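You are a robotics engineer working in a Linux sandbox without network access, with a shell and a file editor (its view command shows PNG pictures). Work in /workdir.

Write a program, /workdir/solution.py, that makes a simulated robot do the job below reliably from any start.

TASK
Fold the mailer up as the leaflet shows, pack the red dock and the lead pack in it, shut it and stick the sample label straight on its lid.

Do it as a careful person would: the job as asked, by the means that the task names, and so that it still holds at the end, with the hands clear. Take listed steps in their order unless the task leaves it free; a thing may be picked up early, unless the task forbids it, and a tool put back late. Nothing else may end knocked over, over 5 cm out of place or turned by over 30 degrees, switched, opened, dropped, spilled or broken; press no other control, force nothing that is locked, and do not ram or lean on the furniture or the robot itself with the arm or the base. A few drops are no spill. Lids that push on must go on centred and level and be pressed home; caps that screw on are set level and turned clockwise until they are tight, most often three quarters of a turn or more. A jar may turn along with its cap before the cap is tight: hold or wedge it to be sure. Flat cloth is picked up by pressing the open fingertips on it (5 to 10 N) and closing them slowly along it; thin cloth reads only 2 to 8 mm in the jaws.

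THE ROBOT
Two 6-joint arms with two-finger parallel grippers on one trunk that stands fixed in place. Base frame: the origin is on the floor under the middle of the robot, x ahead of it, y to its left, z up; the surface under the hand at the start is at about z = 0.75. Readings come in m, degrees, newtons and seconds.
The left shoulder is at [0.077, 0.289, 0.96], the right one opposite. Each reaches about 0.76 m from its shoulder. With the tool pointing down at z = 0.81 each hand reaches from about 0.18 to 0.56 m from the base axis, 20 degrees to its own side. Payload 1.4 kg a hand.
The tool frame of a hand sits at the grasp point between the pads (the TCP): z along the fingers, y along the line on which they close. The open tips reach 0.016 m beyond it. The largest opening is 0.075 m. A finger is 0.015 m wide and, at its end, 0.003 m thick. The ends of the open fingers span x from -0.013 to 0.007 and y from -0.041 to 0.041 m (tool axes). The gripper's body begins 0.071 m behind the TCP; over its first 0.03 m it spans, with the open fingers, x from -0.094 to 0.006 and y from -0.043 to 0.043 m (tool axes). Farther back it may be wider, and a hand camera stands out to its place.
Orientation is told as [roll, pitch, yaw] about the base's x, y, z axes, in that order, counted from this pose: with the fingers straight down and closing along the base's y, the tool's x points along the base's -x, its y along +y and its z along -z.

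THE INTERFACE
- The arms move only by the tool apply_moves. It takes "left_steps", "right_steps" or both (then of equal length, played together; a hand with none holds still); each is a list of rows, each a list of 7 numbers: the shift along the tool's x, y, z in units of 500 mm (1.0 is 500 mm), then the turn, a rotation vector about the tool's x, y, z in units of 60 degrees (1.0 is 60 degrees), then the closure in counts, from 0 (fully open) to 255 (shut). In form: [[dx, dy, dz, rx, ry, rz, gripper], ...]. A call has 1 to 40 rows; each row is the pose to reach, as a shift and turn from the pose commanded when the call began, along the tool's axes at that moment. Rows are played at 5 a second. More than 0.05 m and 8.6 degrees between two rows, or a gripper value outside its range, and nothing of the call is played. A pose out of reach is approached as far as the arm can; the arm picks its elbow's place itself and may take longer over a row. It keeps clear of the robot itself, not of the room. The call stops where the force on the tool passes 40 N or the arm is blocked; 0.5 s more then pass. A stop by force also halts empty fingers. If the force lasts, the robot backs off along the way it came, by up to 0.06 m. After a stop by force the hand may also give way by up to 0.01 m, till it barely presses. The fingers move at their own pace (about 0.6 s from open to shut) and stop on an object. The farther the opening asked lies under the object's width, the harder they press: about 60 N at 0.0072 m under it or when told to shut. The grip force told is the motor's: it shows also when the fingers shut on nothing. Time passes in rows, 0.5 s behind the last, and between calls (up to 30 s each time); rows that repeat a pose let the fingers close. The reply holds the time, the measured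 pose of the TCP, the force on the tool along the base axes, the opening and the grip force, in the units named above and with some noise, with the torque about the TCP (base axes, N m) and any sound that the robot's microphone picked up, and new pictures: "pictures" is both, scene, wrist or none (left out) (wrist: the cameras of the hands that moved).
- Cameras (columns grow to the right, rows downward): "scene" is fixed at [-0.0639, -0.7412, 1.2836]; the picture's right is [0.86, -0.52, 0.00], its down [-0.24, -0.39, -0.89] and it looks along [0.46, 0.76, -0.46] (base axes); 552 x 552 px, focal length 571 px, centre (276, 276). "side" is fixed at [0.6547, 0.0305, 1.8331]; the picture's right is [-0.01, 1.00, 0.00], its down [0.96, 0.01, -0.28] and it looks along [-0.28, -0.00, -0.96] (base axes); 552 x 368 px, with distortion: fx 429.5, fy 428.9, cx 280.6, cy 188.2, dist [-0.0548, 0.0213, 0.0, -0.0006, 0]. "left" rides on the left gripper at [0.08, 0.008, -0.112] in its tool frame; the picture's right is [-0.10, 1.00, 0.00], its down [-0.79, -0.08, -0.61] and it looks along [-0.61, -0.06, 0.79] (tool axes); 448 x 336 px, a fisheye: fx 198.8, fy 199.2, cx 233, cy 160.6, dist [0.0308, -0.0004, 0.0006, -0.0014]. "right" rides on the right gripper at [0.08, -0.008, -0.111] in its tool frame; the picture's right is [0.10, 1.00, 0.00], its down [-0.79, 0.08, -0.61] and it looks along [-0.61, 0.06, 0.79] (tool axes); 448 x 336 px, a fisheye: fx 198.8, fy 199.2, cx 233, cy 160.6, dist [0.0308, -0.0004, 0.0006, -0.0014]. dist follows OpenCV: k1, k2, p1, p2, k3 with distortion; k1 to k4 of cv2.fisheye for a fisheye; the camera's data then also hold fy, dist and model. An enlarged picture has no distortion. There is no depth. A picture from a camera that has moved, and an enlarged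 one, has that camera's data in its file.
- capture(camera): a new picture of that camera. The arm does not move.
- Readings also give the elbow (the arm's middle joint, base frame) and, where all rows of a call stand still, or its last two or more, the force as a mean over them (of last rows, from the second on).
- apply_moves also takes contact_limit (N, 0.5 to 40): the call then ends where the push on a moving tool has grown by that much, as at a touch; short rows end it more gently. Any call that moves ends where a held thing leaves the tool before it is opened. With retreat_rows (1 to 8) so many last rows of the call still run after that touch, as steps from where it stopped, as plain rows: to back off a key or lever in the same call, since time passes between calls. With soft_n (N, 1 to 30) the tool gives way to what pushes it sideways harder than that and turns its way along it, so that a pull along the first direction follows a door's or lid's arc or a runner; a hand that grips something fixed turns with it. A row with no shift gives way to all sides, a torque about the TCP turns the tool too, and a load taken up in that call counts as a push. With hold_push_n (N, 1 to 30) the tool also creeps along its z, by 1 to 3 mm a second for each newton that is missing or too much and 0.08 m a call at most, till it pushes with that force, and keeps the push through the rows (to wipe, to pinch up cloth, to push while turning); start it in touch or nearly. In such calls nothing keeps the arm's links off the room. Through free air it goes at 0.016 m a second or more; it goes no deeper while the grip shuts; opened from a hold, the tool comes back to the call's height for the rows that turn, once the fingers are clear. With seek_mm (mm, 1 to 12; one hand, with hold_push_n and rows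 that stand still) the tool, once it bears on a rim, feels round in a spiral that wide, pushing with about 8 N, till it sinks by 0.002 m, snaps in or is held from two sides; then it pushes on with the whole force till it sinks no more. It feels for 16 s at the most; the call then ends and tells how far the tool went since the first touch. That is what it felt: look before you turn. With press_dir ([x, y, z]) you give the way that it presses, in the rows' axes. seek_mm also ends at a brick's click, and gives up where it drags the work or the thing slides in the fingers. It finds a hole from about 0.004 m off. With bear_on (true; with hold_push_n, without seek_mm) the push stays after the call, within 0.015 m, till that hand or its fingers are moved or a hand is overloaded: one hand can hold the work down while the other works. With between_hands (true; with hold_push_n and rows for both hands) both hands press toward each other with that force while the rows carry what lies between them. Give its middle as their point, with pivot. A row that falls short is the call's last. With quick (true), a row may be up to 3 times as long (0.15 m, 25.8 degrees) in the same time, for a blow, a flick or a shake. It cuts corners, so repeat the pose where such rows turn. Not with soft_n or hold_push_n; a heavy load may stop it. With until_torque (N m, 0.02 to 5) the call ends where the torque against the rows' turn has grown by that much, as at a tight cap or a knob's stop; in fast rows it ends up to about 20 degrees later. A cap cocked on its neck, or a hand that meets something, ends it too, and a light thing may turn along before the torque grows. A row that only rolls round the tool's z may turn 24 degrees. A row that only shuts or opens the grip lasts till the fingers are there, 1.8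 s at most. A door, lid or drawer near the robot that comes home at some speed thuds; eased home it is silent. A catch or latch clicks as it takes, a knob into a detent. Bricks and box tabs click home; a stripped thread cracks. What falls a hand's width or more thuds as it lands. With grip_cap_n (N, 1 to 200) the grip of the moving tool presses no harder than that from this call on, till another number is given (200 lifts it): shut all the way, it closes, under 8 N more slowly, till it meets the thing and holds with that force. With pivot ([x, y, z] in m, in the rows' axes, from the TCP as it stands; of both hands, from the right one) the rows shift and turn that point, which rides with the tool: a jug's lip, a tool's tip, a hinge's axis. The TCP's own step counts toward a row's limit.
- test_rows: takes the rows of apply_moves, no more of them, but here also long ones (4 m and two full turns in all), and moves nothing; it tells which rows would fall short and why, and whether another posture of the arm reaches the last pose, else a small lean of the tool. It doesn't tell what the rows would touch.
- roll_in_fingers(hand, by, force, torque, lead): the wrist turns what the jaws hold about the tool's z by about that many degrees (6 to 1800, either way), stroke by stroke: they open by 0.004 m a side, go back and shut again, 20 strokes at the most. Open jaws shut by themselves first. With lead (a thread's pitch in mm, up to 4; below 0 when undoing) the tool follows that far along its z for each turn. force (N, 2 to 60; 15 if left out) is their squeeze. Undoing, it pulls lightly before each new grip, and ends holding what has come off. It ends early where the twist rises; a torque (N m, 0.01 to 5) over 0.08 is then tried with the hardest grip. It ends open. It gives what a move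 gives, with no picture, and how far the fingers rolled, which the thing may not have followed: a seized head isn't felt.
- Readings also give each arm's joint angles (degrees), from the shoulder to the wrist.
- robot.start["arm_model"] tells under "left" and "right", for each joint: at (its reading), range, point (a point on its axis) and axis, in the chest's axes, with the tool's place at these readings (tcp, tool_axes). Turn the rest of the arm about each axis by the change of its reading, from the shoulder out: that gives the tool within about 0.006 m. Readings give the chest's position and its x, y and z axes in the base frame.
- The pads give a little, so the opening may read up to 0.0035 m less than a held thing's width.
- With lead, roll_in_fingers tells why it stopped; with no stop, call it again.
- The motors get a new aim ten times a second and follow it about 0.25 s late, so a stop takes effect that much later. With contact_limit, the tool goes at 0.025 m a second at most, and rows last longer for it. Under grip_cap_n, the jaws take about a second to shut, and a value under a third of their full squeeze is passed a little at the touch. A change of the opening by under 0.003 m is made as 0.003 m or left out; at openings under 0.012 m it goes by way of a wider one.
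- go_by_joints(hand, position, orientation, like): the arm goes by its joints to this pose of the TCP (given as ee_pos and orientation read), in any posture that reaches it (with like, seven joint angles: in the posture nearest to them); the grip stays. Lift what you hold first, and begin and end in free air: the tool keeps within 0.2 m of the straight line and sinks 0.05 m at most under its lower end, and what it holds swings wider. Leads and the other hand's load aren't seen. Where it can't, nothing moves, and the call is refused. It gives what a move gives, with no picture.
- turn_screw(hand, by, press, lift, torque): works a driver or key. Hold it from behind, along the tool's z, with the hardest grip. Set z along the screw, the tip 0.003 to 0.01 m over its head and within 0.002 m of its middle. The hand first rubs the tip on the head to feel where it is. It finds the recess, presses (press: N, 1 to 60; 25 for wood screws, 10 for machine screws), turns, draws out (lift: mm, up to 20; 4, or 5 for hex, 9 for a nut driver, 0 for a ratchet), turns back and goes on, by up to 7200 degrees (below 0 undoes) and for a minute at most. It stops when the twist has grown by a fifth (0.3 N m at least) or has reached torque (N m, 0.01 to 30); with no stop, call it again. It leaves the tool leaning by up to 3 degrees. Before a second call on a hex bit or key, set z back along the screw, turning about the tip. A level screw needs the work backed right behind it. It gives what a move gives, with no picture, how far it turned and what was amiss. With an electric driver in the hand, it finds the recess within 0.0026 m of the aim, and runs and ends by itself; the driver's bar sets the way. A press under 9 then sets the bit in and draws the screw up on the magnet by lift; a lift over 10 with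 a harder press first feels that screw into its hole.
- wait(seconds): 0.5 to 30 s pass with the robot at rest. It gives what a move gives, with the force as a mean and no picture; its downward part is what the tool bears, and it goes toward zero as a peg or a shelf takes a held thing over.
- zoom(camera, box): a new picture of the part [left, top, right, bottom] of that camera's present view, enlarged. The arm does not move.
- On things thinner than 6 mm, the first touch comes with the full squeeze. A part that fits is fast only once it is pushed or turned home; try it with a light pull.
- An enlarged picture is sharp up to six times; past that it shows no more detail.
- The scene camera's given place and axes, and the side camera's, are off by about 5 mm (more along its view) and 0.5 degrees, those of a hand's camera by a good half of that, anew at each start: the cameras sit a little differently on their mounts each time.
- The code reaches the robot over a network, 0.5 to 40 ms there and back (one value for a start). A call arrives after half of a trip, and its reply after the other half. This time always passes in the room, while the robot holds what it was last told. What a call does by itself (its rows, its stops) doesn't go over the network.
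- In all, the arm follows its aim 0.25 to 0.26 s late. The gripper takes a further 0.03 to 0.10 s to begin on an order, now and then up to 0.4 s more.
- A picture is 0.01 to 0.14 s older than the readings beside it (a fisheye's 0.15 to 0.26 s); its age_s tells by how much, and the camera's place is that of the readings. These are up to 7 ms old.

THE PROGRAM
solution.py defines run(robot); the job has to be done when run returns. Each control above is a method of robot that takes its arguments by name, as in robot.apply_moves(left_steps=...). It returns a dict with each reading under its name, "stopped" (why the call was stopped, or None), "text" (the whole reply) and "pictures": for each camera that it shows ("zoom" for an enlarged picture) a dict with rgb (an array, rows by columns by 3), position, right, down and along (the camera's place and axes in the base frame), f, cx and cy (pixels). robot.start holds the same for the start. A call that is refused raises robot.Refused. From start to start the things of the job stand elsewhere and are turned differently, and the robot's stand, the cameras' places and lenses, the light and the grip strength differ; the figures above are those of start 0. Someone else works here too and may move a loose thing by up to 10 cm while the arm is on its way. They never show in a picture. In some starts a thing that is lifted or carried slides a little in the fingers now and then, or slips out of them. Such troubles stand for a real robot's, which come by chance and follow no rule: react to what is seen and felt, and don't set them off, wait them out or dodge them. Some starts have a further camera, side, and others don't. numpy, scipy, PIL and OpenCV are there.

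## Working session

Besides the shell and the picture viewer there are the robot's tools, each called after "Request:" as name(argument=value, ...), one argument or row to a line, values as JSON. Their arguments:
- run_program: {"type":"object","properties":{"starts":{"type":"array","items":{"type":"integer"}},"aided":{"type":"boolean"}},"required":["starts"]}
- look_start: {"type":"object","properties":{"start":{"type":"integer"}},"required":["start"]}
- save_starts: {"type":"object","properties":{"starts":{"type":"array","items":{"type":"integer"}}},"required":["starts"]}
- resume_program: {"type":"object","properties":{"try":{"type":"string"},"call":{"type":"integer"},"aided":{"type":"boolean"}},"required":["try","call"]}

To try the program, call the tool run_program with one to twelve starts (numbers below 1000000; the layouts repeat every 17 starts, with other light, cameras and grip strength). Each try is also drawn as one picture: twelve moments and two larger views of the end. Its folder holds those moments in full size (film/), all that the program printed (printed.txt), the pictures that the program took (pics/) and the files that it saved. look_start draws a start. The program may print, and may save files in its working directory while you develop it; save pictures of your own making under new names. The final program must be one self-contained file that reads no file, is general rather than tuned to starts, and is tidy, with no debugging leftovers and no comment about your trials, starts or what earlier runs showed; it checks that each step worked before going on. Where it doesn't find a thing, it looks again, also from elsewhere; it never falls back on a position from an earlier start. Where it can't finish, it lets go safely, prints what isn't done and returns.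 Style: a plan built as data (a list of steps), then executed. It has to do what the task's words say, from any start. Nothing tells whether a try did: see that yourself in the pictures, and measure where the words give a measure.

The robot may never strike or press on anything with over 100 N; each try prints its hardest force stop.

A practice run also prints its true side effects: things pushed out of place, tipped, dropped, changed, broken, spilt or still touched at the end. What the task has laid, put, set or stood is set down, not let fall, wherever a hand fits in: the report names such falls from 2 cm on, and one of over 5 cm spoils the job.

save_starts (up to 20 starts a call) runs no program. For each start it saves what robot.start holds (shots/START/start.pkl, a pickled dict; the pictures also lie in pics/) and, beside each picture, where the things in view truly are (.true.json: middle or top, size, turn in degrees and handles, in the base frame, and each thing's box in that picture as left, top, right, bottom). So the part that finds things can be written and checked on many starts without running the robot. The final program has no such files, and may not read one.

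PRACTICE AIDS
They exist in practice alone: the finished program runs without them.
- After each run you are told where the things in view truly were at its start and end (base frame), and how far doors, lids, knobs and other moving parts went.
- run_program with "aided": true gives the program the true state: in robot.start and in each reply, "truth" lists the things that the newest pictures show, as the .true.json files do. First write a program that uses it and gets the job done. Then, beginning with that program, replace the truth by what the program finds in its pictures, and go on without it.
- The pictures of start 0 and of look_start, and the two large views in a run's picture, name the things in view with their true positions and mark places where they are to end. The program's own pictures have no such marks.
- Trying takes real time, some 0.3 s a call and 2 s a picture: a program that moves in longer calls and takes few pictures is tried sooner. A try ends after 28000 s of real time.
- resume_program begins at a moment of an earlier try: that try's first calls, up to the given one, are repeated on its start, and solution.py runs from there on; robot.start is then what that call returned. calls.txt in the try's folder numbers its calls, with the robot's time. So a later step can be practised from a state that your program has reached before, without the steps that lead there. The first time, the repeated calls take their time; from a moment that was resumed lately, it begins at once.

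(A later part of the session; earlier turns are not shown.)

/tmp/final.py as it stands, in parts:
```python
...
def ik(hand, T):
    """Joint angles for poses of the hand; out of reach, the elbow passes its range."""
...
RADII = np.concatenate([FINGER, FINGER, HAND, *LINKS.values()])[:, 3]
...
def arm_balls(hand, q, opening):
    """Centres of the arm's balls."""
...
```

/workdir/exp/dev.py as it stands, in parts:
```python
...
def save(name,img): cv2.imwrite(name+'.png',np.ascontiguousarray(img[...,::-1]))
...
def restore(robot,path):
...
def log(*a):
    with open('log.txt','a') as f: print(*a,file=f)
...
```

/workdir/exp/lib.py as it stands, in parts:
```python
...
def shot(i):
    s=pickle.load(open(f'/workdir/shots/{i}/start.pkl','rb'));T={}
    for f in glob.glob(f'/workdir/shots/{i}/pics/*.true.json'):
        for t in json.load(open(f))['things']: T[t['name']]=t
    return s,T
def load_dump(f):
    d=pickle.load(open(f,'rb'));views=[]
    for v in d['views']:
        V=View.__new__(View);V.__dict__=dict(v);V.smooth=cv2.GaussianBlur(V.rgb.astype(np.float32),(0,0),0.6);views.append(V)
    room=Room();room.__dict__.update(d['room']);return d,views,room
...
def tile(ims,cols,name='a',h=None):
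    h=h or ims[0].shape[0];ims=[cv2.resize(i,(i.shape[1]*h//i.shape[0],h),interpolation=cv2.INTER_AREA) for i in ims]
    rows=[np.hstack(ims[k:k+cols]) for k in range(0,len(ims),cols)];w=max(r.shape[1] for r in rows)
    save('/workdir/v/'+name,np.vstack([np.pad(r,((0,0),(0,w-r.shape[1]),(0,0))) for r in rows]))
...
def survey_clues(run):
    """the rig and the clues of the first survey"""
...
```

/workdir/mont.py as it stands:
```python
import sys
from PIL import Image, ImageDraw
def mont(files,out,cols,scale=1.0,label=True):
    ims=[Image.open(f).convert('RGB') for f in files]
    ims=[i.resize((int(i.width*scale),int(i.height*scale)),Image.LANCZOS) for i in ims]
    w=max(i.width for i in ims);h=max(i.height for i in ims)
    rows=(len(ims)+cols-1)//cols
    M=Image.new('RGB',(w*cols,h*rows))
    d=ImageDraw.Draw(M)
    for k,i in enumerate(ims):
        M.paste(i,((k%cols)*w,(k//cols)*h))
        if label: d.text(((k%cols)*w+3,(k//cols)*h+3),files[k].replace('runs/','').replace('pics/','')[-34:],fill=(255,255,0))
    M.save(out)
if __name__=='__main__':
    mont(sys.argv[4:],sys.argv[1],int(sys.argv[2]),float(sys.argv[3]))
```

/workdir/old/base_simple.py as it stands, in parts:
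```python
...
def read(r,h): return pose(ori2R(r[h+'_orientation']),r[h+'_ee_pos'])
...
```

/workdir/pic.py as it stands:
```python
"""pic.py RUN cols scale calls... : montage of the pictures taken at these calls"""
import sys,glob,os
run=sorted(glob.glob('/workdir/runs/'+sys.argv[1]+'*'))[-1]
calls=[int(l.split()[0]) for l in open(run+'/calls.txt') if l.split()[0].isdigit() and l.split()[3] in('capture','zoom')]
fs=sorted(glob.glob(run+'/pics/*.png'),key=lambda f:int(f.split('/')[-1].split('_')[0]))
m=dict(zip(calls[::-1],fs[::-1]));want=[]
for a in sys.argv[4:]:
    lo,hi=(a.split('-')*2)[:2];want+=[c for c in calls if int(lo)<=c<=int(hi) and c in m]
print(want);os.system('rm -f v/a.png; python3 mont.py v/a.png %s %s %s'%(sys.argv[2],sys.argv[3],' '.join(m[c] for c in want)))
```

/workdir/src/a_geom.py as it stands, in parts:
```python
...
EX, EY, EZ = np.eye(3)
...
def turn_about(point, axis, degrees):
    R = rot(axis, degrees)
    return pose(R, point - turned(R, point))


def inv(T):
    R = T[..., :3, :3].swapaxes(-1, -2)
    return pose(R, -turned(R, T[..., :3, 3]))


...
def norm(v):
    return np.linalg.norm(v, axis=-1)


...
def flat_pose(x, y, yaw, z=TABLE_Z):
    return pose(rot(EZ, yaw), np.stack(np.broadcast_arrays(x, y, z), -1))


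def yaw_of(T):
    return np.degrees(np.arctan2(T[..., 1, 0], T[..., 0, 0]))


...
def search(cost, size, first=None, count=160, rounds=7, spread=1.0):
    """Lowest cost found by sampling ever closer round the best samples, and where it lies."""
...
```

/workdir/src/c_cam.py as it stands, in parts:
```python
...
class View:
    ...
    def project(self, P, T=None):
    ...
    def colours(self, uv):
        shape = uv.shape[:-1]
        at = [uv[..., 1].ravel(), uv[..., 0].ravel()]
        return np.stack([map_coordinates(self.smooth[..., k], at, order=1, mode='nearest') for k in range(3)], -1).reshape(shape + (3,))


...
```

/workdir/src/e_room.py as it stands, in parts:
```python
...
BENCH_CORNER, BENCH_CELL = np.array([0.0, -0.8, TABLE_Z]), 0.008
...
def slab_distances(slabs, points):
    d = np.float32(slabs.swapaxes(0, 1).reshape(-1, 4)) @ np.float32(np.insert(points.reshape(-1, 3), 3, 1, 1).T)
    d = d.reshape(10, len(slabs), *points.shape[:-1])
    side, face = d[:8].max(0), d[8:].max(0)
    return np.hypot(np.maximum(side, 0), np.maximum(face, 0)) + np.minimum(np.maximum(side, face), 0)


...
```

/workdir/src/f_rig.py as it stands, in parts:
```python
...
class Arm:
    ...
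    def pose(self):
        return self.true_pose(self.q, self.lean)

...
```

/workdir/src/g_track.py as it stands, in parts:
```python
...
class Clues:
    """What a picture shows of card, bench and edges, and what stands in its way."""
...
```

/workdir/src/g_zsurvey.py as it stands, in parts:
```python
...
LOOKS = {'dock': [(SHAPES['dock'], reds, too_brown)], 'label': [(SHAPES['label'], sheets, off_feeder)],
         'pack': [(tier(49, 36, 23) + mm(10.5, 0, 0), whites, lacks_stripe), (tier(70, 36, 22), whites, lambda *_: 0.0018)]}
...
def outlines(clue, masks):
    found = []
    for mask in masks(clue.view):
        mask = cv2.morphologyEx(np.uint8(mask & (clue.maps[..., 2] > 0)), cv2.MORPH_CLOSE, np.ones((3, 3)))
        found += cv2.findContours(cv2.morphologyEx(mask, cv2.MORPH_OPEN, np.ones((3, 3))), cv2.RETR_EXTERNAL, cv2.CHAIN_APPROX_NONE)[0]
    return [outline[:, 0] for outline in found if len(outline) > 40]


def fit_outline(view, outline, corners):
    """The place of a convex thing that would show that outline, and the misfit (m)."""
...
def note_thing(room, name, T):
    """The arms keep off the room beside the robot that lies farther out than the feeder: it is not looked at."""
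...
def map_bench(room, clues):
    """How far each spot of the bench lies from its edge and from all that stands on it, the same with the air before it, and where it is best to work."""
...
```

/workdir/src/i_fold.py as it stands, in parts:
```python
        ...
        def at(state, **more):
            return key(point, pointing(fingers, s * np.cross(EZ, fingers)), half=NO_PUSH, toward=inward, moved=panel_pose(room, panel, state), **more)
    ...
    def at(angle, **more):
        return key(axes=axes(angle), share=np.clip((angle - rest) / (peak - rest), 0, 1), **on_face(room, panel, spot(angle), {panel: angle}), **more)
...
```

```bash
cd /workdir && cat > kinks.py <<'EOF'
import re,sys,glob
rows=[]
for pre in sys.argv[1:]:
  for f in sorted(glob.glob('runs/%s*/log.txt'%pre)):
    prev={}
    for b in open(f).read().split('## ')[1:]:
        name=b.split('\n')[0];m=re.search(r'== @(\d+) .*',b)
        now={k:int(v) for k,v in re.findall(r'(\w+)=(-?\d+)',m[0])} if m else {}
        ks={'raise the front wall':['front'],'lift a wing':['WL','WR'],'kink the right flap':['IR','TR'],'kink the left flap':['IL','TL']}.get(name)
        p=re.findall(r'plan (\w+) \d ([\d.]+) \[([^\]]*)\]',b)
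        if ks and p and 'near' in b and 'feel' in b:
            a,c=[sum(d.get(k,0) for k in ks) for d in(prev,now)]
            fl=re.findall(r'feel \[([^\]]*)\]',b)
            if a<3 and len(fl[-1].split())==2 and not(name.startswith('raise') and now.get('WL',0)+now.get('WR',0)>prev.get('WL',0)+prev.get('WR',0)+2):
                rows.append((name.split()[-2 if 'wing' not in name else -1],f.split('/')[1],int(f.split('start')[1].split('/')[0])%17,p[-1][0][0],float(p[-1][2].split()[0]),sum(float(x) for x in fl[:-1]),fl[-1],c,'lost' in b))
        prev=now or prev
import collections
for r in rows:
    if r[7]<3 or abs(r[4])>.8: print(*r)
for k in('front','wing','right','left'):
    for lo,hi in((0,.4),(.4,.8),(.8,1.2),(1.2,9)):
        s=[r for r in rows if r[0]==k and lo<=abs(r[4])<hi and r[2]!=16]
        if s: print(k,lo,hi,sum(r[7]>=3 for r in s),'/',len(s))
EOF
python3 kinks.py 098 106 110 | awk '{ $6=substr($6,1,4); print }' | cut -c1-90; grep -n "stick the label" -A22 runs/110_start150/log.txt | cut -c1-170 | head -24
```

```text
front 098_start100 15 r 0.3 -1.3 -0.3 -2.4 0 True
front 098_start100 15 r 0.3 -1.5 1. 0.2 0 True
wing 098_start100 15 r -1.0 -0.7 -1.9 4.7 46 True
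front 098_start102 0 l -0.2 0.9 3.2 4. 0 True
left 098_start102 0 l 0.0 0.6 -0.3 -2.1 1 False
front 098_start103 1 l -0.0 -1.4 2.9 -1.2 0 True
wing 098_start103 1 r -1.4 -0.2 -4.8 5. 5 False
wing 098_start104 2 r -1.4 0.5 -3.5 4.9 10 False
front 098_start94 9 r 0.2 -0.5 2.1 -0.9 0 True
front 098_start96 11 l -0.9 -0.9 2.9 3. 7 False
wing 098_start98 13 l 0.9 1.6 -5. -5. 8 False
wing 098_start99 14 l 1.1 0.4 -2.5 -5. 6 False
wing 106_start111 9 r -1.9 -1.4 -3.6 5. 33 False
left 106_start125 6 l -0.3 0.1 1.7 -2.5 2 True
left 106_start126 7 l 0.0 -0.7 -0.8 2.3 2 False
right 106_start127 8 r 0.0 -0.6 -2.5 -5. 0 False
right 106_start127 8 r 0.0 -0.2 2.6 -3.5 2 False
front 106_start129 10 r 1.7 3.0 3.9 -3.7 0 True
front 106_start130 11 l -1.0 2.5 2.1 2.5 3 True
left 106_start130 11 l 1.0 -0.4 -2. -2.5 16 False
front 106_start134 15 r 0.2 -0.8 -0.9 0.3 2 True
front 106_start134 15 r 0.3 -0.3 0.2 -0.6 0 True
wing 106_start134 15 r -1.5 0.6 -3. 5. 8 False
front 106_start137 1 l -0.1 -1.0 3.4 0.1 0 True
wing 106_start137 1 r -1.8 -0.5 -4.2 4.7 23 False
front 106_start65 14 l 0.0 -1.2 2.3 1. 0 True
wing 106_start65 14 r -2.0 -0.7 -4.1 4.9 6 False
wing 106_start70 2 r -1.0 0.7 -3.6 4.6 6 False
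front 106_start90 5 r 0.1 -0.5 1.6 -0.7 0 True
front 110_start101 16 r 0.9 -0.6 4.2 -1.2 5 False
right 110_start101 16 r 0.0 -2.4 2.4 5. -3 True
right 110_start101 16 r 0.0 0.1 -0.3 5. -3 True
right 110_start101 16 r 0.0 -0.2 3. 5. -3 True
right 110_start101 16 r 0.0 -1.0 0.1 5. -4 True
right 110_start101 16 r 0.0 -1.0 2.6 5. -4 True
right 110_start101 16 r 0.0 -0.7 -0.4 5. -3 True
right 110_start101 16 r 0.0 -0.2 2.7 5. -3 True
right 110_start101 16 r 0.0 0.0 -0.8 5. -3 True
right 110_start101 16 r 0.0 -0.8 1.5 5. -4 True
right 110_start101 16 r -0.0 0.6 -1.7 5. -4 True
front 110_start141 5 r 0.1 -0.4 0.6 -0.7 0 True
left 110_start141 5 l 0.0 0.3 1.1 -1.6 2 True
front 110_start142 6 r 0.0 -0.4 2.8 -1.5 0 True
left 110_start142 6 l 1.4 0.3 -3.2 -0.6 15 False
front 110_start143 7 l 0.0 0.5 2.8 1.3 0 True
left 110_start143 7 l 1.2 -0.4 -3.9 1.2 15 False
front 110_start146 10 r 1.7 2.8 3.3 -2.9 0 True
front 110_start146 10 r 1.6 3.2 3.8 -3.4 0 True
front 110_start146 10 r 1.7 -0.7 3.4 -4.4 0 True
front 110_start146 10 r 1.7 2.8 3.9 -2.8 0 True
front 110_start146 10 r 1.6 2.6 3.6 -3.8 0 True
front 110_start146 10 r 1.6 3.0 3.6 -3.4 0 True
front 110_start146 10 r 1.7 -0.4 3.4 -5. 0 True
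front 110_start146 10 r 1.6 -0.6 3.7 -4.6 0 True
front 110_start146 10 r 1.6 2.7 4.1 -3.3 0 True
front 110_start146 10 r 1.7 3.5 4. -3.3 0 True
front 110_start146 10 r 1.6 3.3 3.6 -2.8 0 True
front 110_start146 10 r 1.6 2.4 4.1 -3.3 0 True
front 110_start146 10 r 1.6 2.2 3.8 -2.8 0 True
front 110_start146 10 r 1.7 3.0 4.3 -3.1 0 True
front 110_start147 11 l -0.9 0.1 2.2 3.3 0 True
front 110_start147 11 l -0.9 2.7 2.5 1. 0 True
front 110_start147 11 l -0.9 1.5 2.4 1.1 0 True
front 110_start147 11 l -0.9 -0.3 2.4 0.9 0 True
front 110_start147 11 l -0.9 1.4 2.5 0.9 0 True
front 110_start147 11 l -1.0 1.8 2. 1.1 3 True
front 110_start151 15 r 0.3 -1.8 -0.4 -1.4 0 True
front 110_start151 15 r 0.3 -1.9 1.2 -0.2 0 True
front 110_start84 16 r 1.0 -1.4 3.9 -1.7 11 False
right 110_start84 16 r 0.0 -4.3 3.1 5. -2 True
right 110_start84 16 r 0.0 -0.1 1.1 5. -2 True
right 110_start84 16 r 0.0 0.2 2.8 5. -2 True
right 110_start84 16 r -0.0 -0.1 1.6 5. -3 True
right 110_start84 16 r 0.0 0.9 3.7 5. -3 True
right 110_start84 16 r 0.0 -2.3 0.6 5. -3 True
right 110_start84 16 r 0.0 -0.1 3.7 5. -3 True
right 110_start84 16 r -0.0 -0.2 -1.3 5. -3 True
right 110_start84 16 r 0.0 -0.4 2.3 5. -3 True
right 110_start84 16 r -0.1 -0.3 0.9 5. -4 True
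front 0 0.4 30 / 45
front 0.8 1.2 3 / 8
front 1.2 9 0 / 15
wing 0 0.4 13 / 13
wing 0.4 0.8 3 / 3
wing 0.8 1.2 6 / 6
wing 1.2 9 6 / 6
right 0 0.4 33 / 35
left 0 0.4 28 / 32
left 0.8 1.2 3 / 3
left 1.2 9 2 / 2
371:## stick the label on
372-   plan left (-1, 0) 70 0.0 [0.]
373-   find label 1.4
374-   close [-2.2 11.8] -2.6
375-   label fits [0.55 0.68 0.69 0.74 0.75 0.88 0.89 0.89 0.9 ]
376-   label fits [0.39 0.55 0.67 0.74 0.8  0.88 0.89 0.89 0.91]
377-   label [-0.7 -0.7  1.5  1.  -0.2  0.4]
378-     3 @644 [-6. -2. -1.] [] 92/88/97/96 [90, 90, 90, 90] 89/91/97/96 w 34 34
379-     4 @645 [-9. -4. -6.] [] 92/88/97/96 [90, 90, 90, 90] 89/91/97/96 w 26 20
380-     5 @646 [-4. -3. -1.] [] 92/88/97/96 [90, 90, 90, 90] 89/91/97/96 w 26 8
381-     6 @647 [-5. -4. -0.] [] 92/88/97/96 [90, 90, 90, 90] 89/91/97/96 w 26 0
382-     7 @648 [-4. -3. -1.] [] 92/88/97/96 [90, 90, 90, 90] 89/91/97/96 w 26 0
383-     8 @649 [2. 1. 4.] [] 92/88/97/96 [90, 90, 90, 90] 89/91/97/96 w 26 0
384-     9 @650 [2. 1. 4.] [] 92/88/97/96 [90, 90, 90, 90] 89/91/97/96 w 26 0
385-     10 @651 [2. 2. 4.] [] 92/88/97/96 [90, 90, 90, 90] 89/91/97/96 w 26 0
386-     11 @652 [ 1. -0.  4.] [] 92/88/97/96 [90, 90, 90, 90] 89/91/97/96 w 26 0
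387-     12 @653 [2. 1. 5.] [] 92/88/97/96 [90, 90, 90, 90] 89/91/97/96 w 26 0
388-Traceback (most recent call last):
389-  File "solution.py", line 2915, in run
390-    try: main(robot)
391-  File "solution.py", line 2932, in main
392-    execute(rig,PLAN)
393-  File "solution.py", line 2767, in execute
```

```bash
cd /workdir && ls runs/110_start150/film runs/110_start150 | head -30 | tr '\n' ' '; grep -h -A14 "## stick the label" runs/{098,106,110,099}_*/log.txt | grep "plan left (\|^     [3-7] " | awk '/plan/{printf "\n%s %s %s: ",$3,$4,$5} /^     /{printf "%s/%s ",$(NF-1),$NF}' | sort -k3 -n | awk '$3!="42:"'; python3 -c "
from PIL import Image
im=Image.open('runs/110_start150/film.png');print(im.size);w,h=im.size;im.crop((0,h*55//100,w,h)).save('v/a.png')"
```

```text
runs/110_start150: auto.pkl calls.txt close_526.pkl close_545.pkl close_548.pkl close_567.pkl close_637.pkl close_640.pkl f319_scene.png f321_scene.png f323_scene.png f325_scene.png f327_scene.png f329_scene.png f331_scene.png f333_scene.png f335_scene.png f337_scene.png f339_scene.png f341_scene.png f343_scene.png f345_scene.png f347_scene.png f354_scene.png f362_scene.png f605_scene.png f607_scene.png f609_scene.png f611_scene.png 
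(1, 15) 58: 
(1, 15) 58: 20/20 7/8 0/0 0/0 0/0 
(1, 15) 58: 20/20 8/8 0/0 0/0 0/0 
(1, 15) 58: 20/20 8/8 0/0 0/0 0/0 
(-1, -15) 70: 33/34 20/20 8/8 0/0 0/0 
(-1, -15) 70: 34/34 20/20 8/8 0/0 0/0 
(-1, 0) 70: 32/31 20/20 8/8 1/0 1/0 
(-1, 0) 70: 34/34 20/20 9/8 0/0 0/0 
(-1, 0) 70: 34/34 26/20 26/8 26/0 26/0 
(-1, 15) 70: 32/31 20/20 8/8 0/0 0/0 
(-1, 15) 70: 34/34 20/20 8/8 0/0 0/0 
(-1, 15) 70: 34/34 20/20 8/8 0/0 1/0 
(1, 0) 70: 33/34 20/20 7/8 0/0 0/0 
(1, 0) 70: 34/34 20/20 8/8 0/0 0/0 
(1, 0) 70: 34/34 20/20 8/8 0/0 0/0 
(1, 0) 70: 34/34 20/20 9/8 0/0 0/0 
(1280, 1000)
```

View /workdir/v/a.png

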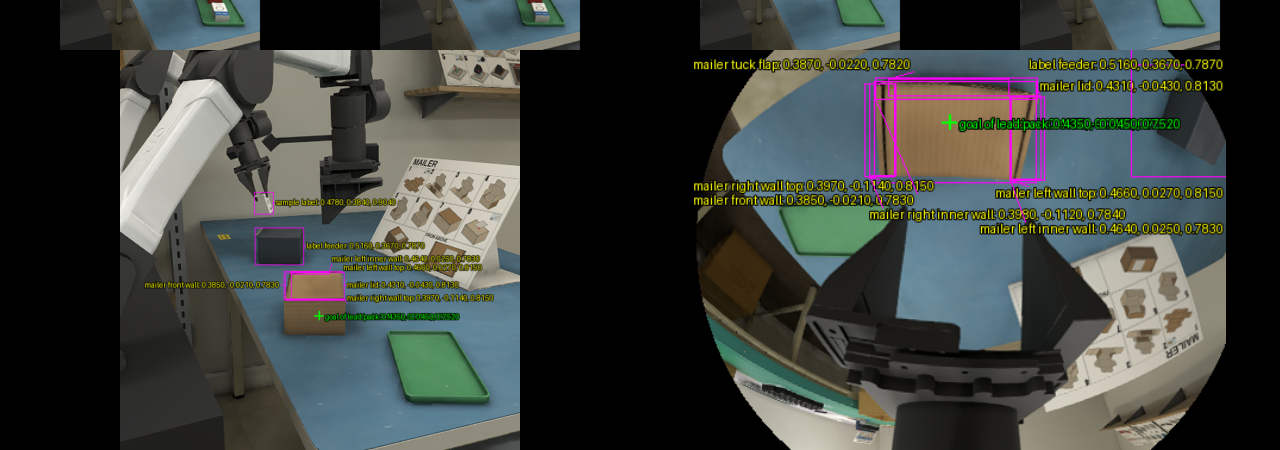

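```bash
cd /workdir && grep -n "## place the mailer for packing" -A48 runs/110_start142/log.txt | sed 's/back=.*M / M /' | cut -c1-170 | head -64; grep -h -A14 "## stick the label" runs/{098,106,110,099}_*/log.txt | grep "plan left (\|^     [3-5] " | sed 's/\] .*//' | awk '/plan/{printf "\n%s %s %s: ",$3,$4,$5} /^     /{$1="";$2="";printf "%s ",$0}' | sort -k3 -n | awk '$3=="70:"'
```

```text
319:## place the mailer for packing
320-   place 1.5 2236.7 0.16 [0.422 0.044] 7
321-   plan left 0.0 [0.]
322-   near 0.69 [ 1.9 -0.6  1.6] [-0.2 -0.3 -0.2]
323-     6 @551 [ 2. -2.  0.] [0. 0.] -99 [] 90/89/98/95 w 2 0
324-     7 @552 [-1.  1.  1.] [ 0.2 -0.2] -99 [] 90/89/98/95 w 2 0
325-== @557 t1027 q0.81/1  M 424 43 7
326:## place the mailer for packing
327-   place 1.4 0.6 0.16 [0.423 0.041] 6
328-== @562 t1031 q0.82/1  M 424 43 7
329-## pack the pack
330-   plan right 26 0.0 [0.]
331-   find pack 2.9
332-   close [4.2 2.6] -0.5
333-   load 35.2 8.8
334-   plan right 0.16 [-0.6]
335-   load 35.2 8.5
336-   near 0.84 [ 0.5 -1.7  1.6] [ 0.3 -0.5  0.3]
337-     3 @573 [-2. -4. -9.] []  [] 90/89/98/95 w 35 26
338-== @580 t1062 q0.80/1  M 423 42 7
339-   find pack 0.6
340-   inside pack [ 22.4 -21.9] -176.9
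341-   find dock 1.6
342-## pack the pack
343-   plan right 26 0.19 [-2.2]
344-   find pack 0.9
345-   close [-14.8  -0. ] -0.5
346-   load 37.3 12.3
347-   plan right 0.16 [-0.6]
348-   load 37.3 12.9
349-   near 0.86 [-0.3 -1.9  1.5] [ 0.2 -0.6  0.4]
350-     3 @595 [ 1. -0. -6.] []  [] 90/89/98/95 w 37 26
351-== @602 t1093 q0.82/1  M 424 43 7
352-   find pack 0.6
353-   inside pack [ 18.  -21.5] -177.7
354-   find dock 1.5
355-## pack the pack
356-   plan left 26 0.12 [-1.8]
357-   find pack 1.9
358-   close [-13.2   1.1] -0.9
359-   load 36.8 11.9
360-   plan left 0.16 [-0.6]
361-   load 36.1 8.2
362-   near 0.8 [-0.4 -2.1  2.8] [ 0.4 -0.3  0.3]
363-     3 @616 [-0.  1. -6.] []  [] 90/89/98/95 w 35 26
364-== @623 t1124 q0.79/1  M 423 42 7
365-   find pack 0.6
366-   inside pack [ 18.3 -23.3] -179.7
367-   find dock 1.6
368-## pack the pack
369-   plan left 26 0.18 [-2.1]
370-   find pack 1.9
371-   close [-13.3   1.3] -0.5
372-   ! 632 stopped in row 8 (left hand): the held thing left the tool; the commanded pose is now the measured one
373-   load 26.9 0.2
374-TROUBLE the pack is not in the hand
(-1, -15) 70:   [2. 2. 2.   [2. 1. 1.   [ 1. 5. -5. 
(-1, -15) 70:   [3. 2. 1.   [ 3. 1. -0.   [-2. 2. -9. 
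(-1, 0) 70:   [ 2. -2. 1.   [ 3. -1. 0.   [ -2. -1. -10. 
(-1, 0) 70:   [-6. -2. -1.   [-9. -4. -6.   [-4. -3. -1. 
(-1, 0) 70:   [2. 2. 3.   [2. 0. 2.   [ 5. -0. -1. 
(-1, 15) 70:   [ 1. -0. 3.   [ 2. -3. 1.   [ 5. -8. -4. 
(-1, 15) 70:   [ 1. -2. 3.   [ 2. -3. 1.   [ 7. -8. -4. 
(-1, 15) 70:   [-0. -0. 1.   [ 1. -3. 0.   [ 6. -8. -4. 
(1, 0) 70:   [ 1. -1. -0.   [ 3. -0. -0.   [ 4. -0. 2. 
(1, 0) 70:   [ 2. 1. -0.   [ 0. 1. -2.   [-1. 1. -5. 
(1, 0) 70:   [ 3. -1. 0.   [ 1. 1. -0.   [ 3. 0. -4. 
(1, 0) 70:   [3. 0. 0.   [ 1. 1. -2.   [ 4. 0. -2. 
```

```bash
cd /workdir && grep -v "^  key\|^why\|feel\|^     [0-9]\|find \|near" runs/110_start84/log.txt | sed -n 14,84p | cut -c1-150; grep -m1 -A12 "## kink the right" runs/110_start84/log.txt | cut -c1-150
```

```text
   plan right 0 0.27 [ 1.6  0.6 -0.3 -0.3 -0.7] 0.16 [-0.5  0.9 -0.4  0.2  0.1]
TROUBLE the right hand lost its way
== @120 t178 q0.54/1 front=38 M 304 284 35
## set the front wall upright
   plan right 0 0.0 [ 0.2 -0.5  0.7 -0.5 -0.6  0.7 -0.5] 0.0 [ 0.1  0.8 -0.1 -0.1  0.4]
== @137 t218 q0.59/1 front=86 M 303 285 35
## lift a wing
   place 40.7 41.8 3.35 [0.297 0.338] 28
   place 255.7 1928.3 3.28 [0.406 0.196] -42
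   plan left 0.3 [2.8]
== @148 t252 q0.61/1 front=86 M 298 338 29
## lift a wing
   place 40.8 39.1 0.22 [0.299 0.335] 29
   place 404.3 2546.4 3.43 [0.36  0.189] -30
   plan left 1 0.0 [0. 0. 0. 0. 0.] 2.03 [ 3.7 -1.  -0.9 -2.8 -3.1]
   place 42.7 120.0 2.03 [0.222 0.293] 0
   plan left 0.28 [2.]
== @168 t303 q0.58/1 front=85 M 278 324 21
## lift a wing
   plan left 1 0.0 [0. 0. 0. 0. 0.] 0.31 [-0.2 -3.5  0.9 -1.1 -2.2]
== @196 t351 q0.57/1 front=84 WL=12 M 276 323 20
## lift a wing
   plan left 1 0.0 [0. 0. 0. 0. 0.] 0.07 [-0.1 -2.5  0.9 -2.1 -3.1]
== @215 t386 q0.59/1 front=85 WL=36 M 274 322 19
## raise the back wall
   plan left 3 0.79 [-2.1] 0.33 [ 0.5 -0.1  0.5  1.  -0.6]
   place 40.6 38.7 0.8 [0.304 0.335] 28
   plan left 0.0 [0.]
== @227 t413 q0.58/1 front=85 WL=34 M 304 330 29
## raise the back wall
   plan left 2 0.27 [-1.8] 0.66 [ 1.  -0.4  0.9  0.2 -2.2]
   place 39.9 37.8 0.28 [0.306 0.332] 29
   ! 238 the left forearm leant on something, up to 11 N
   ! 238 stopped in row 19 (left hand): the arm was blocked; the commanded pose is now the measured one
TROUBLE a move fell short: stopped in row 19 (left hand): the arm was blocked; the commanded pose is now the measured one
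== @247 t449 q0.51/1 back=116(-0?) BER=4(0?) front=85 lid=20(-0?) WL=7(34) M 303 329 28
## fold in the left back ear
   plan left 2 0.88 [-2.6  0.5  0.2 -0.9 -0.9 -1.5] 1.64 [ 1.2 -2.6  2.3 -1.3 -2.9]
TROUBLE there is no room for both hands
== @252 t465 q0.51/1 back=116(-0?) BER=-2 front=85 lid=23(-0?) WL=16(34) M 304 329 28
## fold in the left back ear
   plan left 2 0.86 [-0.7 -1.  -1.4 -1.6  1.7 -0. ] 1.72 [ 2.8  0.2  0.2  2.5 -2.6]
TROUBLE there is no room for both hands
== @257 t480 q0.51/1 back=116(-0?) BER=6(0?) front=85 lid=23(-0?) WL=22(34) M 304 329 28
## fold in the left back ear
   plan left 2 0.84 [-0.9 -0.5 -0.7 -1.5  1.1 -0.4] 1.58 [ 1.1 -3.   2.2 -1.7 -3.1]
TROUBLE there is no room for both hands
== @262 t495 q0.49/1 back=115(-0?) BER=6(0?) front=85 lid=24(-0?) WL=17(34) M 303 328 28
## fold in the left back ear
   plan left 2 1.05 [-0.4  1.6  0.2 -0.9  1.4 -0.9] 1.55 [ 3.5  0.4 -0.6 -0.6 -2.7]
TROUBLE there is no room for both hands
== @267 t511 q0.51/1 back=116(-0?) BER=-2 front=85 lid=23(-0?) WL=16(34) M 303 329 28
## fold in the left back ear
   plan left 2 1.12 [-0.7  0.1 -0.5 -0.3  1.5 -1.1] 1.66 [ 3.7  0.5 -0.2 -0.4 -2.6]
TROUBLE there is no room for both hands
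== @272 t526 q0.48/1 back=116(-0?) BER=-2 front=85 lid=27(-0?) WL=35 M 303 329 28
## fold in the left back ear
   plan left 2 0.83 [-0.3 -1.1 -2.2 -1.6  1.6  0.3] 1.66 [ 2.7  2.  -1.1 -1.1 -3.5]
TROUBLE there is no room for both hands
== @277 t543 q0.63/2 BEL=3 BER=2 front=85 IL=2 WL=35 M 305 330 28
## raise the back wall
   plan left 1 0.34 [-1.9] 0.51 [ 1.  -0.   0.4  1.9 -1.8]
   ! 278 the left forearm leant on something, up to 7 N
== @296 t595 q0.73/1 back=81 BEL=-15 BER=-14 front=78(82?) IL=2 lid=-54(-82?) WL=34 M 303 328 29
## fold in the left back ear
   plan left 0 0.3 [-0.4 -1.1  0.7 -0.3  0.3 -0.7] 0.24 [ 0.8 -0.2 -0.3 -0.  -0.4]
== @314 t631 q0.73/1 back=74 BEL=86 BER=-14 front=77 IL=2 lid=-55(-82?) WL=34 M 303 327 29
## fold in the right back ear
   plan right 1 2.0 [ 2.1 -3.5 -4.7 -1.2 -0.3  2.5] 0.0 [ 0.1  0.8 -0.8  0.4  0.7]
   place 16.9 45.4 2.0 [0.371 0.215] 2
   plan right 0.02 [1.]
## kink the right flap
   plan right 0 0.0 [0. 0. 0. 0. 0.] 0.0 [ 0.1  0.2 -0.  -0.1  0. ]
   near 0.66 [-0.8 -0.8  3.5] [ 1.4  0.7 -0.9]
    feel [-1.3]
    feel [-2.]
    feel [-1.]
    feel [3.1 5. ]
     8 @400 [ -9. -34.  -8.] [0.] -2/-2 [6, 6] 74/66/33/0 w 50 50
TROUBLE the right hand lost its way
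== @408 t800 q0.74/1 back=66 BEL=88 BER=91 front=74 FEL=90 FER=90 IL=2 IR=-5(-2) lid=-54 TR=3(-2) WL=33 M 370 219 2
## kink the right flap
   plan right 0 0.0 [ 0.  -0.1 -0.1 -0.1  0. ] 0.0 [ 0.1  0.1  0.2  0.2 -0.1]
   near 0.65 [-1.2 -3.1  4.3] [ 1.3  0.3 -1. ]
```

```bash
cd /workdir && ls runs/110_start142/close*; cat exp/t_close.py; cat > exp/t_pk.py <<'EOF'
exec(open('/workdir/exp/lib.py').read())
ims=[]
for f in sys.argv[1:]:
    d,views,room=load_dump(f)
    ims.append(views[1].rgb.copy())
tile(ims,3)
EOF
python3 exp/t_pk.py $(ls runs/110_start142/close_*.pkl | head -6); grep -n "def clues_of" -B22 -A8 src/g_track.py
```

```text
runs/110_start142/close_565.pkl
runs/110_start142/close_583.pkl
runs/110_start142/close_586.pkl
runs/110_start142/close_605.pkl
runs/110_start142/close_608.pkl
runs/110_start142/close_626.pkl
runs/110_start142/close_629.pkl
runs/110_start142/close_642.pkl
runs/110_start142/close_645.pkl
runs/110_start142/close_664.pkl
runs/110_start142/close_672.pkl
runs/110_start142/close_739.pkl
runs/110_start142/close_742.pkl
runs/110_start142/close_778.pkl
runs/110_start142/close_795.pkl
# all close-up dumps and surveys: what is found
exec(open('/workdir/exp/lib.py').read())
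out=[];log=lambda *a:out.append(a)
R={}
for f in sorted(glob.glob('/workdir/runs/08[12]*/close*.pkl')):
    d,V,room=load_dump(f);C=[Clues(v,d['balls'],[]) for v in V];name={'pack the pack':'pack','pack the dock':'dock'}.get(d['step'],'label' if d['step'] in('','find the blank','stick the label on') and 'label' in room.places else None)
    if name: out.clear();T=find_thing(C,name);R[f[14:]]=(name,out[-1][2],None if T is None else (*(T[:2,3]*1e3).round(1),round(yaw_of(T),1)))
    if name=='label' and T is not None or 'label' in d['step'] and not name:
        out.clear();T=fit_label(C,*((T@ON_FEEDER,(6,6,5,1,1,5)) if name else (room.M@LABEL_SEAT,(15,15,2,1,3,15))));R[f[14:]+'fit']=('fit',float(max(out[0][1][-1],out[1][1][-1])),None if T is None else (*(T[:3,3]*1e3).round(1),round(yaw_of(T),1)))
for run in sorted(os.listdir('/workdir/runs')):
    if run.startswith('081'):
        rig,C=survey_clues(run);C=[c for c in C if c.cam!='side']
        for name in LOOKS: out.clear();T=find_thing(C,name);R[run+name]=(name,out[-1][2],None if T is None else (*(T[:2,3]*1e3).round(1),round(yaw_of(T),1)))
if len(sys.argv)>1: pickle.dump(R,open('/tmp/close_old.pkl','wb'))
else:
    O=pickle.load(open('/tmp/close_old.pkl','rb'));print(len(R))
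    for k in R:
        a,b=O.get(k,('',0,None)),R[k]
        if a[2] is None or b[2] is None or abs(wrap(np.subtract(a[2],b[2]),180)).max()>1.5+3*('close' not in k): print(k,a[0],a[1],a[2] and np.array(a[2]),'->',b[1],b[2] and np.array(b[2]))
209-    return fit_edges(clues, M, folds, free, reaches=(4, 3, 2, 2))
210-
211-
212-def watch_pose(rig, arm, swing=0.0):
213-    M = rig.room.M
214-    return rig.free_pose(arm, pose(rot(EZ, yaw_of(M) / 2 + swing), M[:3, 3]) @ pose(pointing([0.15, -0.45 * arm.s, -1], -EX), mm(-15, 160 * arm.s, 135)))
215-
216-
217-def box_round(view, point, radius):
218-    half = view.f[0] * radius / norm(point - view.T[:3, 3]) * view.size / view.size[1]
219-    corner = np.clip(view.project(point) - half, 0, np.maximum(view.size - 2 * half, 0))
220-    return [int(v) for v in (*corner, *np.minimum(corner + 2 * half, view.size))]
221-
222-
223-def fixed_view(rig, camera, point, radius):
224-    """An enlarged picture of what lies round a point, placed by the camera's corrected pose."""
225-    whole = rig.fixed[camera]
226-    view = View(rig.call('zoom', camera=camera, box=box_round(whole, point, radius))['pictures']['zoom'])
227-    view.T = whole.T @ inv(whole.told) @ view.told
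228-    return view
229-
230-
231:def clues_of(rig, view, **options):
232-    balls = np.concatenate([arm_balls(arm.hand, ik(arm.hand, arm.pose), arm.width) for arm in rig.arms.values()])
233-    return Clues(view, balls, rig.room.things.values(), **options)
234-
235-
236-def watch(rig, swing=0.0):
237-    """Pictures of the mailer from both hands, drawn back, and from the scene camera."""
238-    for arm in sorted(rig.arms.values(), key=lambda arm: len(arm.queue)):
239-        with contextlib.suppress(Trouble):
```

View /workdir/v/a.png

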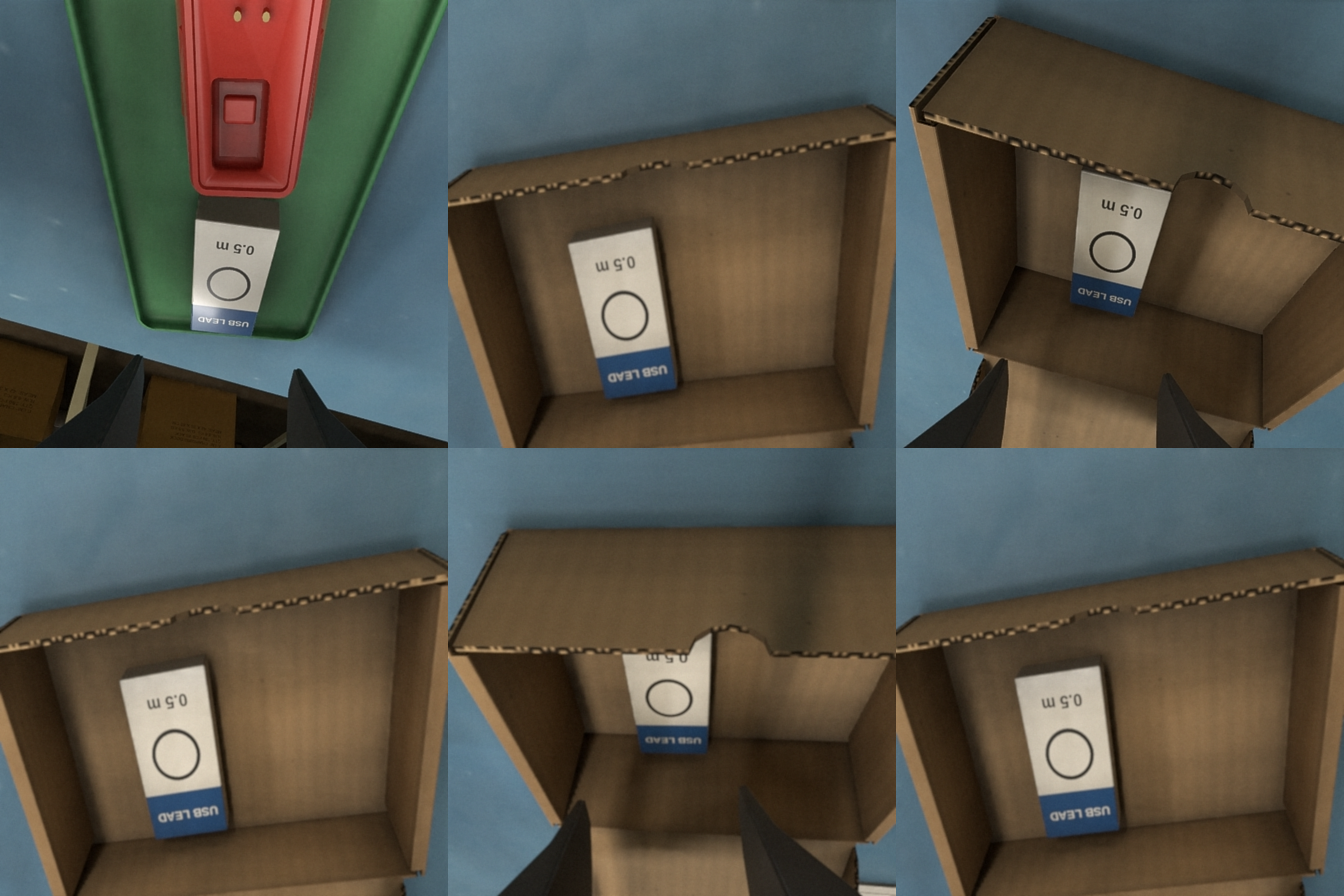

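```bash
cd /workdir && cat > exp/t_pk2.py <<'EOF'
exec(open('/workdir/exp/lib.py').read())
out=[];log=lambda *a:out.append(a)
def cands(C,name):
    found=[]
    for i,c in enumerate(C):
        for j,(corners,masks,doubt) in enumerate(LOOKS[name]):
            for o in outlines(c,masks):
                T,m=fit_outline(c.view,o,corners)
                if T is not None:
                    for P in (T,T@turn_about(corners.mean(0),EZ,180)): found.append((m+norm(T[:3,3]-c.view.T[:3,3])/c.view.f[0]+doubt(c.view,P),m,doubt(c.view,P),i,j,P))
    return sorted(found,key=lambda f:f[0])
for run in sorted(sum([glob.glob('/workdir/runs/%s*'%p) for p in sys.argv[1:]],[])):
    for f in sorted(glob.glob(run+'/close*.pkl')):
        d,V,room=load_dump(f)
        if d['step']=='pack the pack':
            t=[t for t in d['truth'] or [] if t['name']=='lead pack']
            if t:
                t=t[0];TT=flat_pose(*t['centre'][:2],t['yaw']+90);C=[Clues(v,d['balls'],[]) for v in V];F=cands(C,'pack')
                for s,m,db,i,j,P in F[:(8 if len(sys.argv)==2 else 1)]: print(run[14:],'%.1f %.1f %.1f'%(s*1e3,m*1e3,db*1e3),i,j,((inv(TT)@P)[:2,3]*1e3).round(),yaw_of(inv(TT)@P).round())
            break
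EOF
python3 exp/t_pk2.py 110_start142; python3 exp/t_pk2.py 083 098 106 110 | awk '$2>1.2'; grep -h "inside pack" runs/{098,106,110}*/log.txt | awk '{gsub(/\[/,"");printf "%d ",$3}'; echo;  grep -h "inside dock" runs/{098,106,110}*/log.txt | awk '{gsub(/\[/,"");printf "%d ",$3}'
```

```text
110_start142 2.9 0.9 1.4 1 0 [-9. -0.] -178.0
110_start142 3.4 1.0 1.8 1 1 [-9.  0.] 2.0
110_start142 3.4 1.0 1.8 1 1 [-9.  0.] -178.0
110_start142 3.5 1.5 1.4 1 0 [-9. -0.] -178.0
110_start142 3.6 1.2 1.8 1 1 [-9. -0.] 2.0
110_start142 3.6 1.2 1.8 1 1 [-9. -0.] -178.0
110_start142 3.6 1.2 1.8 1 1 [-9.  0.] 2.0
110_start142 3.6 1.2 1.8 1 1 [-9.  0.] -178.0
083_start61 1.5 0.2 0.8 1 0 [1. 7.] 179.0
083_start64 2.0 0.7 0.7 1 0 [ -1. -10.] 179.0
083_start68 1.5 0.3 0.7 1 0 [-1. 16.] -178.0
098_start102 2.0 0.5 1.0 1 0 [-3. 16.] -177.0
098_start95 1.7 1.2 0.0 1 0 [-7. 10.] -179.0
098_start96 2.3 0.3 1.4 1 0 [-4. -5.] 179.0
106_start125 2.0 0.3 1.1 1 0 [-7. -4.] -178.0
106_start129 2.4 0.6 1.3 1 0 [2. 8.] 179.0
110_start142 2.9 0.9 1.4 1 0 [-9. -0.] -178.0
110_start143 1.4 0.2 0.7 1 0 [4. 5.] 180.0
12 12 14 14 14 11 10 5 6 10 9 5 3 9 10 12 12 13 9 9 6 5 8 8 6 5 7 8 10 9 9 8 10 9 9 10 10 11 11 11 8 10 3 3 3 3 10 11 8 10 9 7 22 18 18 17 19 17 11 11 11 9 8 8 7 6 5 14 14 7 7 
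12 17 4 11 7 0 7 17 12 8 7 4 11 5 4 10 16 13 7 9 4 9 12 15 12 24 22 10 8 10 5 11 6 
```

```bash
cd /workdir && cat > /tmp/t.py <<'EOF'
exec(open('/workdir/exp/lib.py').read())
class R: start=shot(3)[0];Refused=Exception
T=shot(16)[1]
for n,t in T.items():
    if 'mailer ' not in n: print(n,t['centre'],t['size'],t['yaw'],t.get('foot_top_z'))
for c in (238,278,279):
    rig,_=restore(R,'110_start84@%d'%c);a=rig.left;b=arm_balls('left',ik('left',a.pose),a.width);room=rig.room
    print(c,list(room.places),np.degrees(a.q).round(),(a.pose[:3,3]*1e3).round())
    note_thing(room,'label',flat_pose(.047,.607,58));d=slab_distances(room.things['feeder'][None],b)[0]-RADII
    print(' feeder',d.min().round(3),d.argmin(),len(RADII));print((np.c_[b,RADII][-14:]*1e3).round().astype(int).tolist())
EOF
python3 /tmp/t.py; grep -n "leant\|find label" runs/110_start101/log.txt | head; python3 pic.py 110_start84 3 0.8 243-247
```

```text
mailer [0.261, 0.347, 0.751] [0.161, 0.102, 0.002] -59.0 [0.75, 0.752]
red dock [0.66, 0.186, 0.778] [0.044, 0.066, 0.048] 50.0 [0.754, 0.802]
lead pack [0.591, 0.249, 0.764] [0.036, 0.07, 0.02] 44.0 [0.754, 0.774]
sample label [0.047, 0.607, 0.825] [0.06, 0.08, 0.0] -32.0 [0.824, 0.826]
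238 ['tray', 'dock', 'label', 'feeder', 'pack'] [-53.  63.  64.  74.  37. -34.] [385. 528. 803.]
 feeder 0.118 40 69
[[343, 652, 892, 38], [359, 715, 934, 40], [363, 721, 885, 40], [344, 694, 978, 42], [325, 668, 1003, 42], [306, 642, 1028, 42], [287, 616, 1052, 42], [268, 589, 1077, 42], [250, 563, 1102, 42], [231, 537, 1127, 42], [209, 507, 1080, 48], [176, 460, 1050, 48], [142, 414, 1021, 48], [108, 367, 992, 48]]
278 ['tray', 'dock', 'label', 'feeder', 'pack'] [-49.  63.  71.  60.  36. -27.] [409. 498. 769.]
 feeder 0.146 40 69
[[369, 623, 859, 38], [387, 680, 906, 40], [395, 689, 858, 40], [368, 658, 947, 42], [349, 636, 976, 42], [330, 614, 1005, 42], [311, 592, 1034, 42], [292, 570, 1063, 42], [274, 548, 1092, 42], [255, 526, 1120, 42], [227, 494, 1078, 48], [189, 450, 1049, 48], [152, 406, 1020, 48], [114, 363, 991, 48]]
6:   find label 3.3
20:   find label 3.3
79:   find label 3.3
92:   find label 3.3
126:   find label 3.3
131:   ! 259 the left forearm leant on something, up to 7 N
165:   find label 3.3
[244, 245, 246]Traceback (most recent call last):
  File "/tmp/t.py", line 7, in <module>
    rig,_=restore(R,'110_start84@%d'%c);a=rig.left;b=arm_balls('left',ik('left',a.pose),a.width);room=rig.room
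          ~~~~~~~^^^^^^^^^^^^^^^^^^^^^^
  File "<string>", line 50, in restore
  File "<string>", line 46, in load_state
KeyError: 279
```

View /workdir/v/a.png

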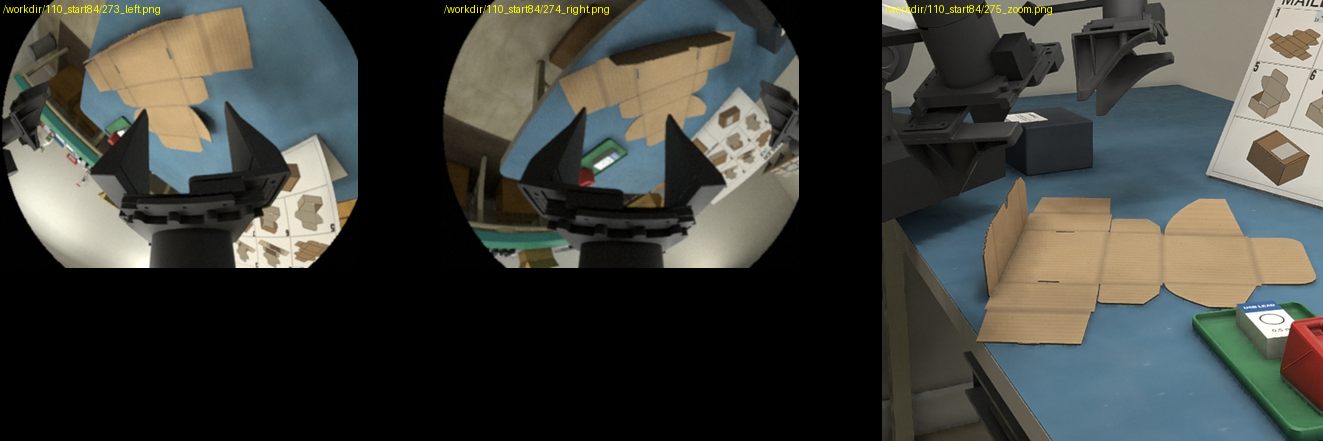

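```bash
cd /workdir && cat > exp/t_leaf.py <<'EOF'
exec(open('/workdir/exp/lib.py').read())
ims=[]
for run in sorted(r for r in os.listdir('/workdir/runs') if r.startswith(tuple(sys.argv[1:]))):
    rig,clues=survey_clues(run);room=rig.room;clues=[c for c in clues if c.cam!='side']
    grid = BENCH_CORNER + BENCH_CELL * np.stack(np.meshgrid(np.arange(120), np.arange(200), [0], indexing='ij'), -1)[:, :, 0]
    map_bench(room,clues)
    _, bench, clear, *_ = np.stack([c.at(c.view.project(grid)) for c in clues], 1)
    rgb=np.array([c.view.colours(c.view.project(grid)) for c in clues])
    mean=(rgb*clear[...,None]).sum(0)/np.maximum(clear.sum(0),1)[...,None]
    im=np.uint8(mean).copy();im=cv2.resize(im,None,fx=2,fy=2)
    cv2.drawContours(im,[2*c for c in cv2.findContours(np.uint8(room.bench>0),cv2.RETR_LIST,cv2.CHAIN_APPROX_NONE)[0]],-1,(255,255,0),1)
    if 'leaflet' in room.things:
        m=slab_distances(room.things['leaflet'][None],grid+.1*EZ)[0]<0
        cv2.drawContours(im,[2*c for c in cv2.findContours(np.uint8(m),cv2.RETR_LIST,cv2.CHAIN_APPROX_NONE)[0]],-1,(255,0,0),1)
    im=np.ascontiguousarray(im[::-1,::-1]);cv2.putText(im,run[4:],(3,12),0,.4,(0,255,0));ims.append(im)
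tile(ims,4)
EOF
python3 exp/t_leaf.py 110
```

```text
(no output)
```

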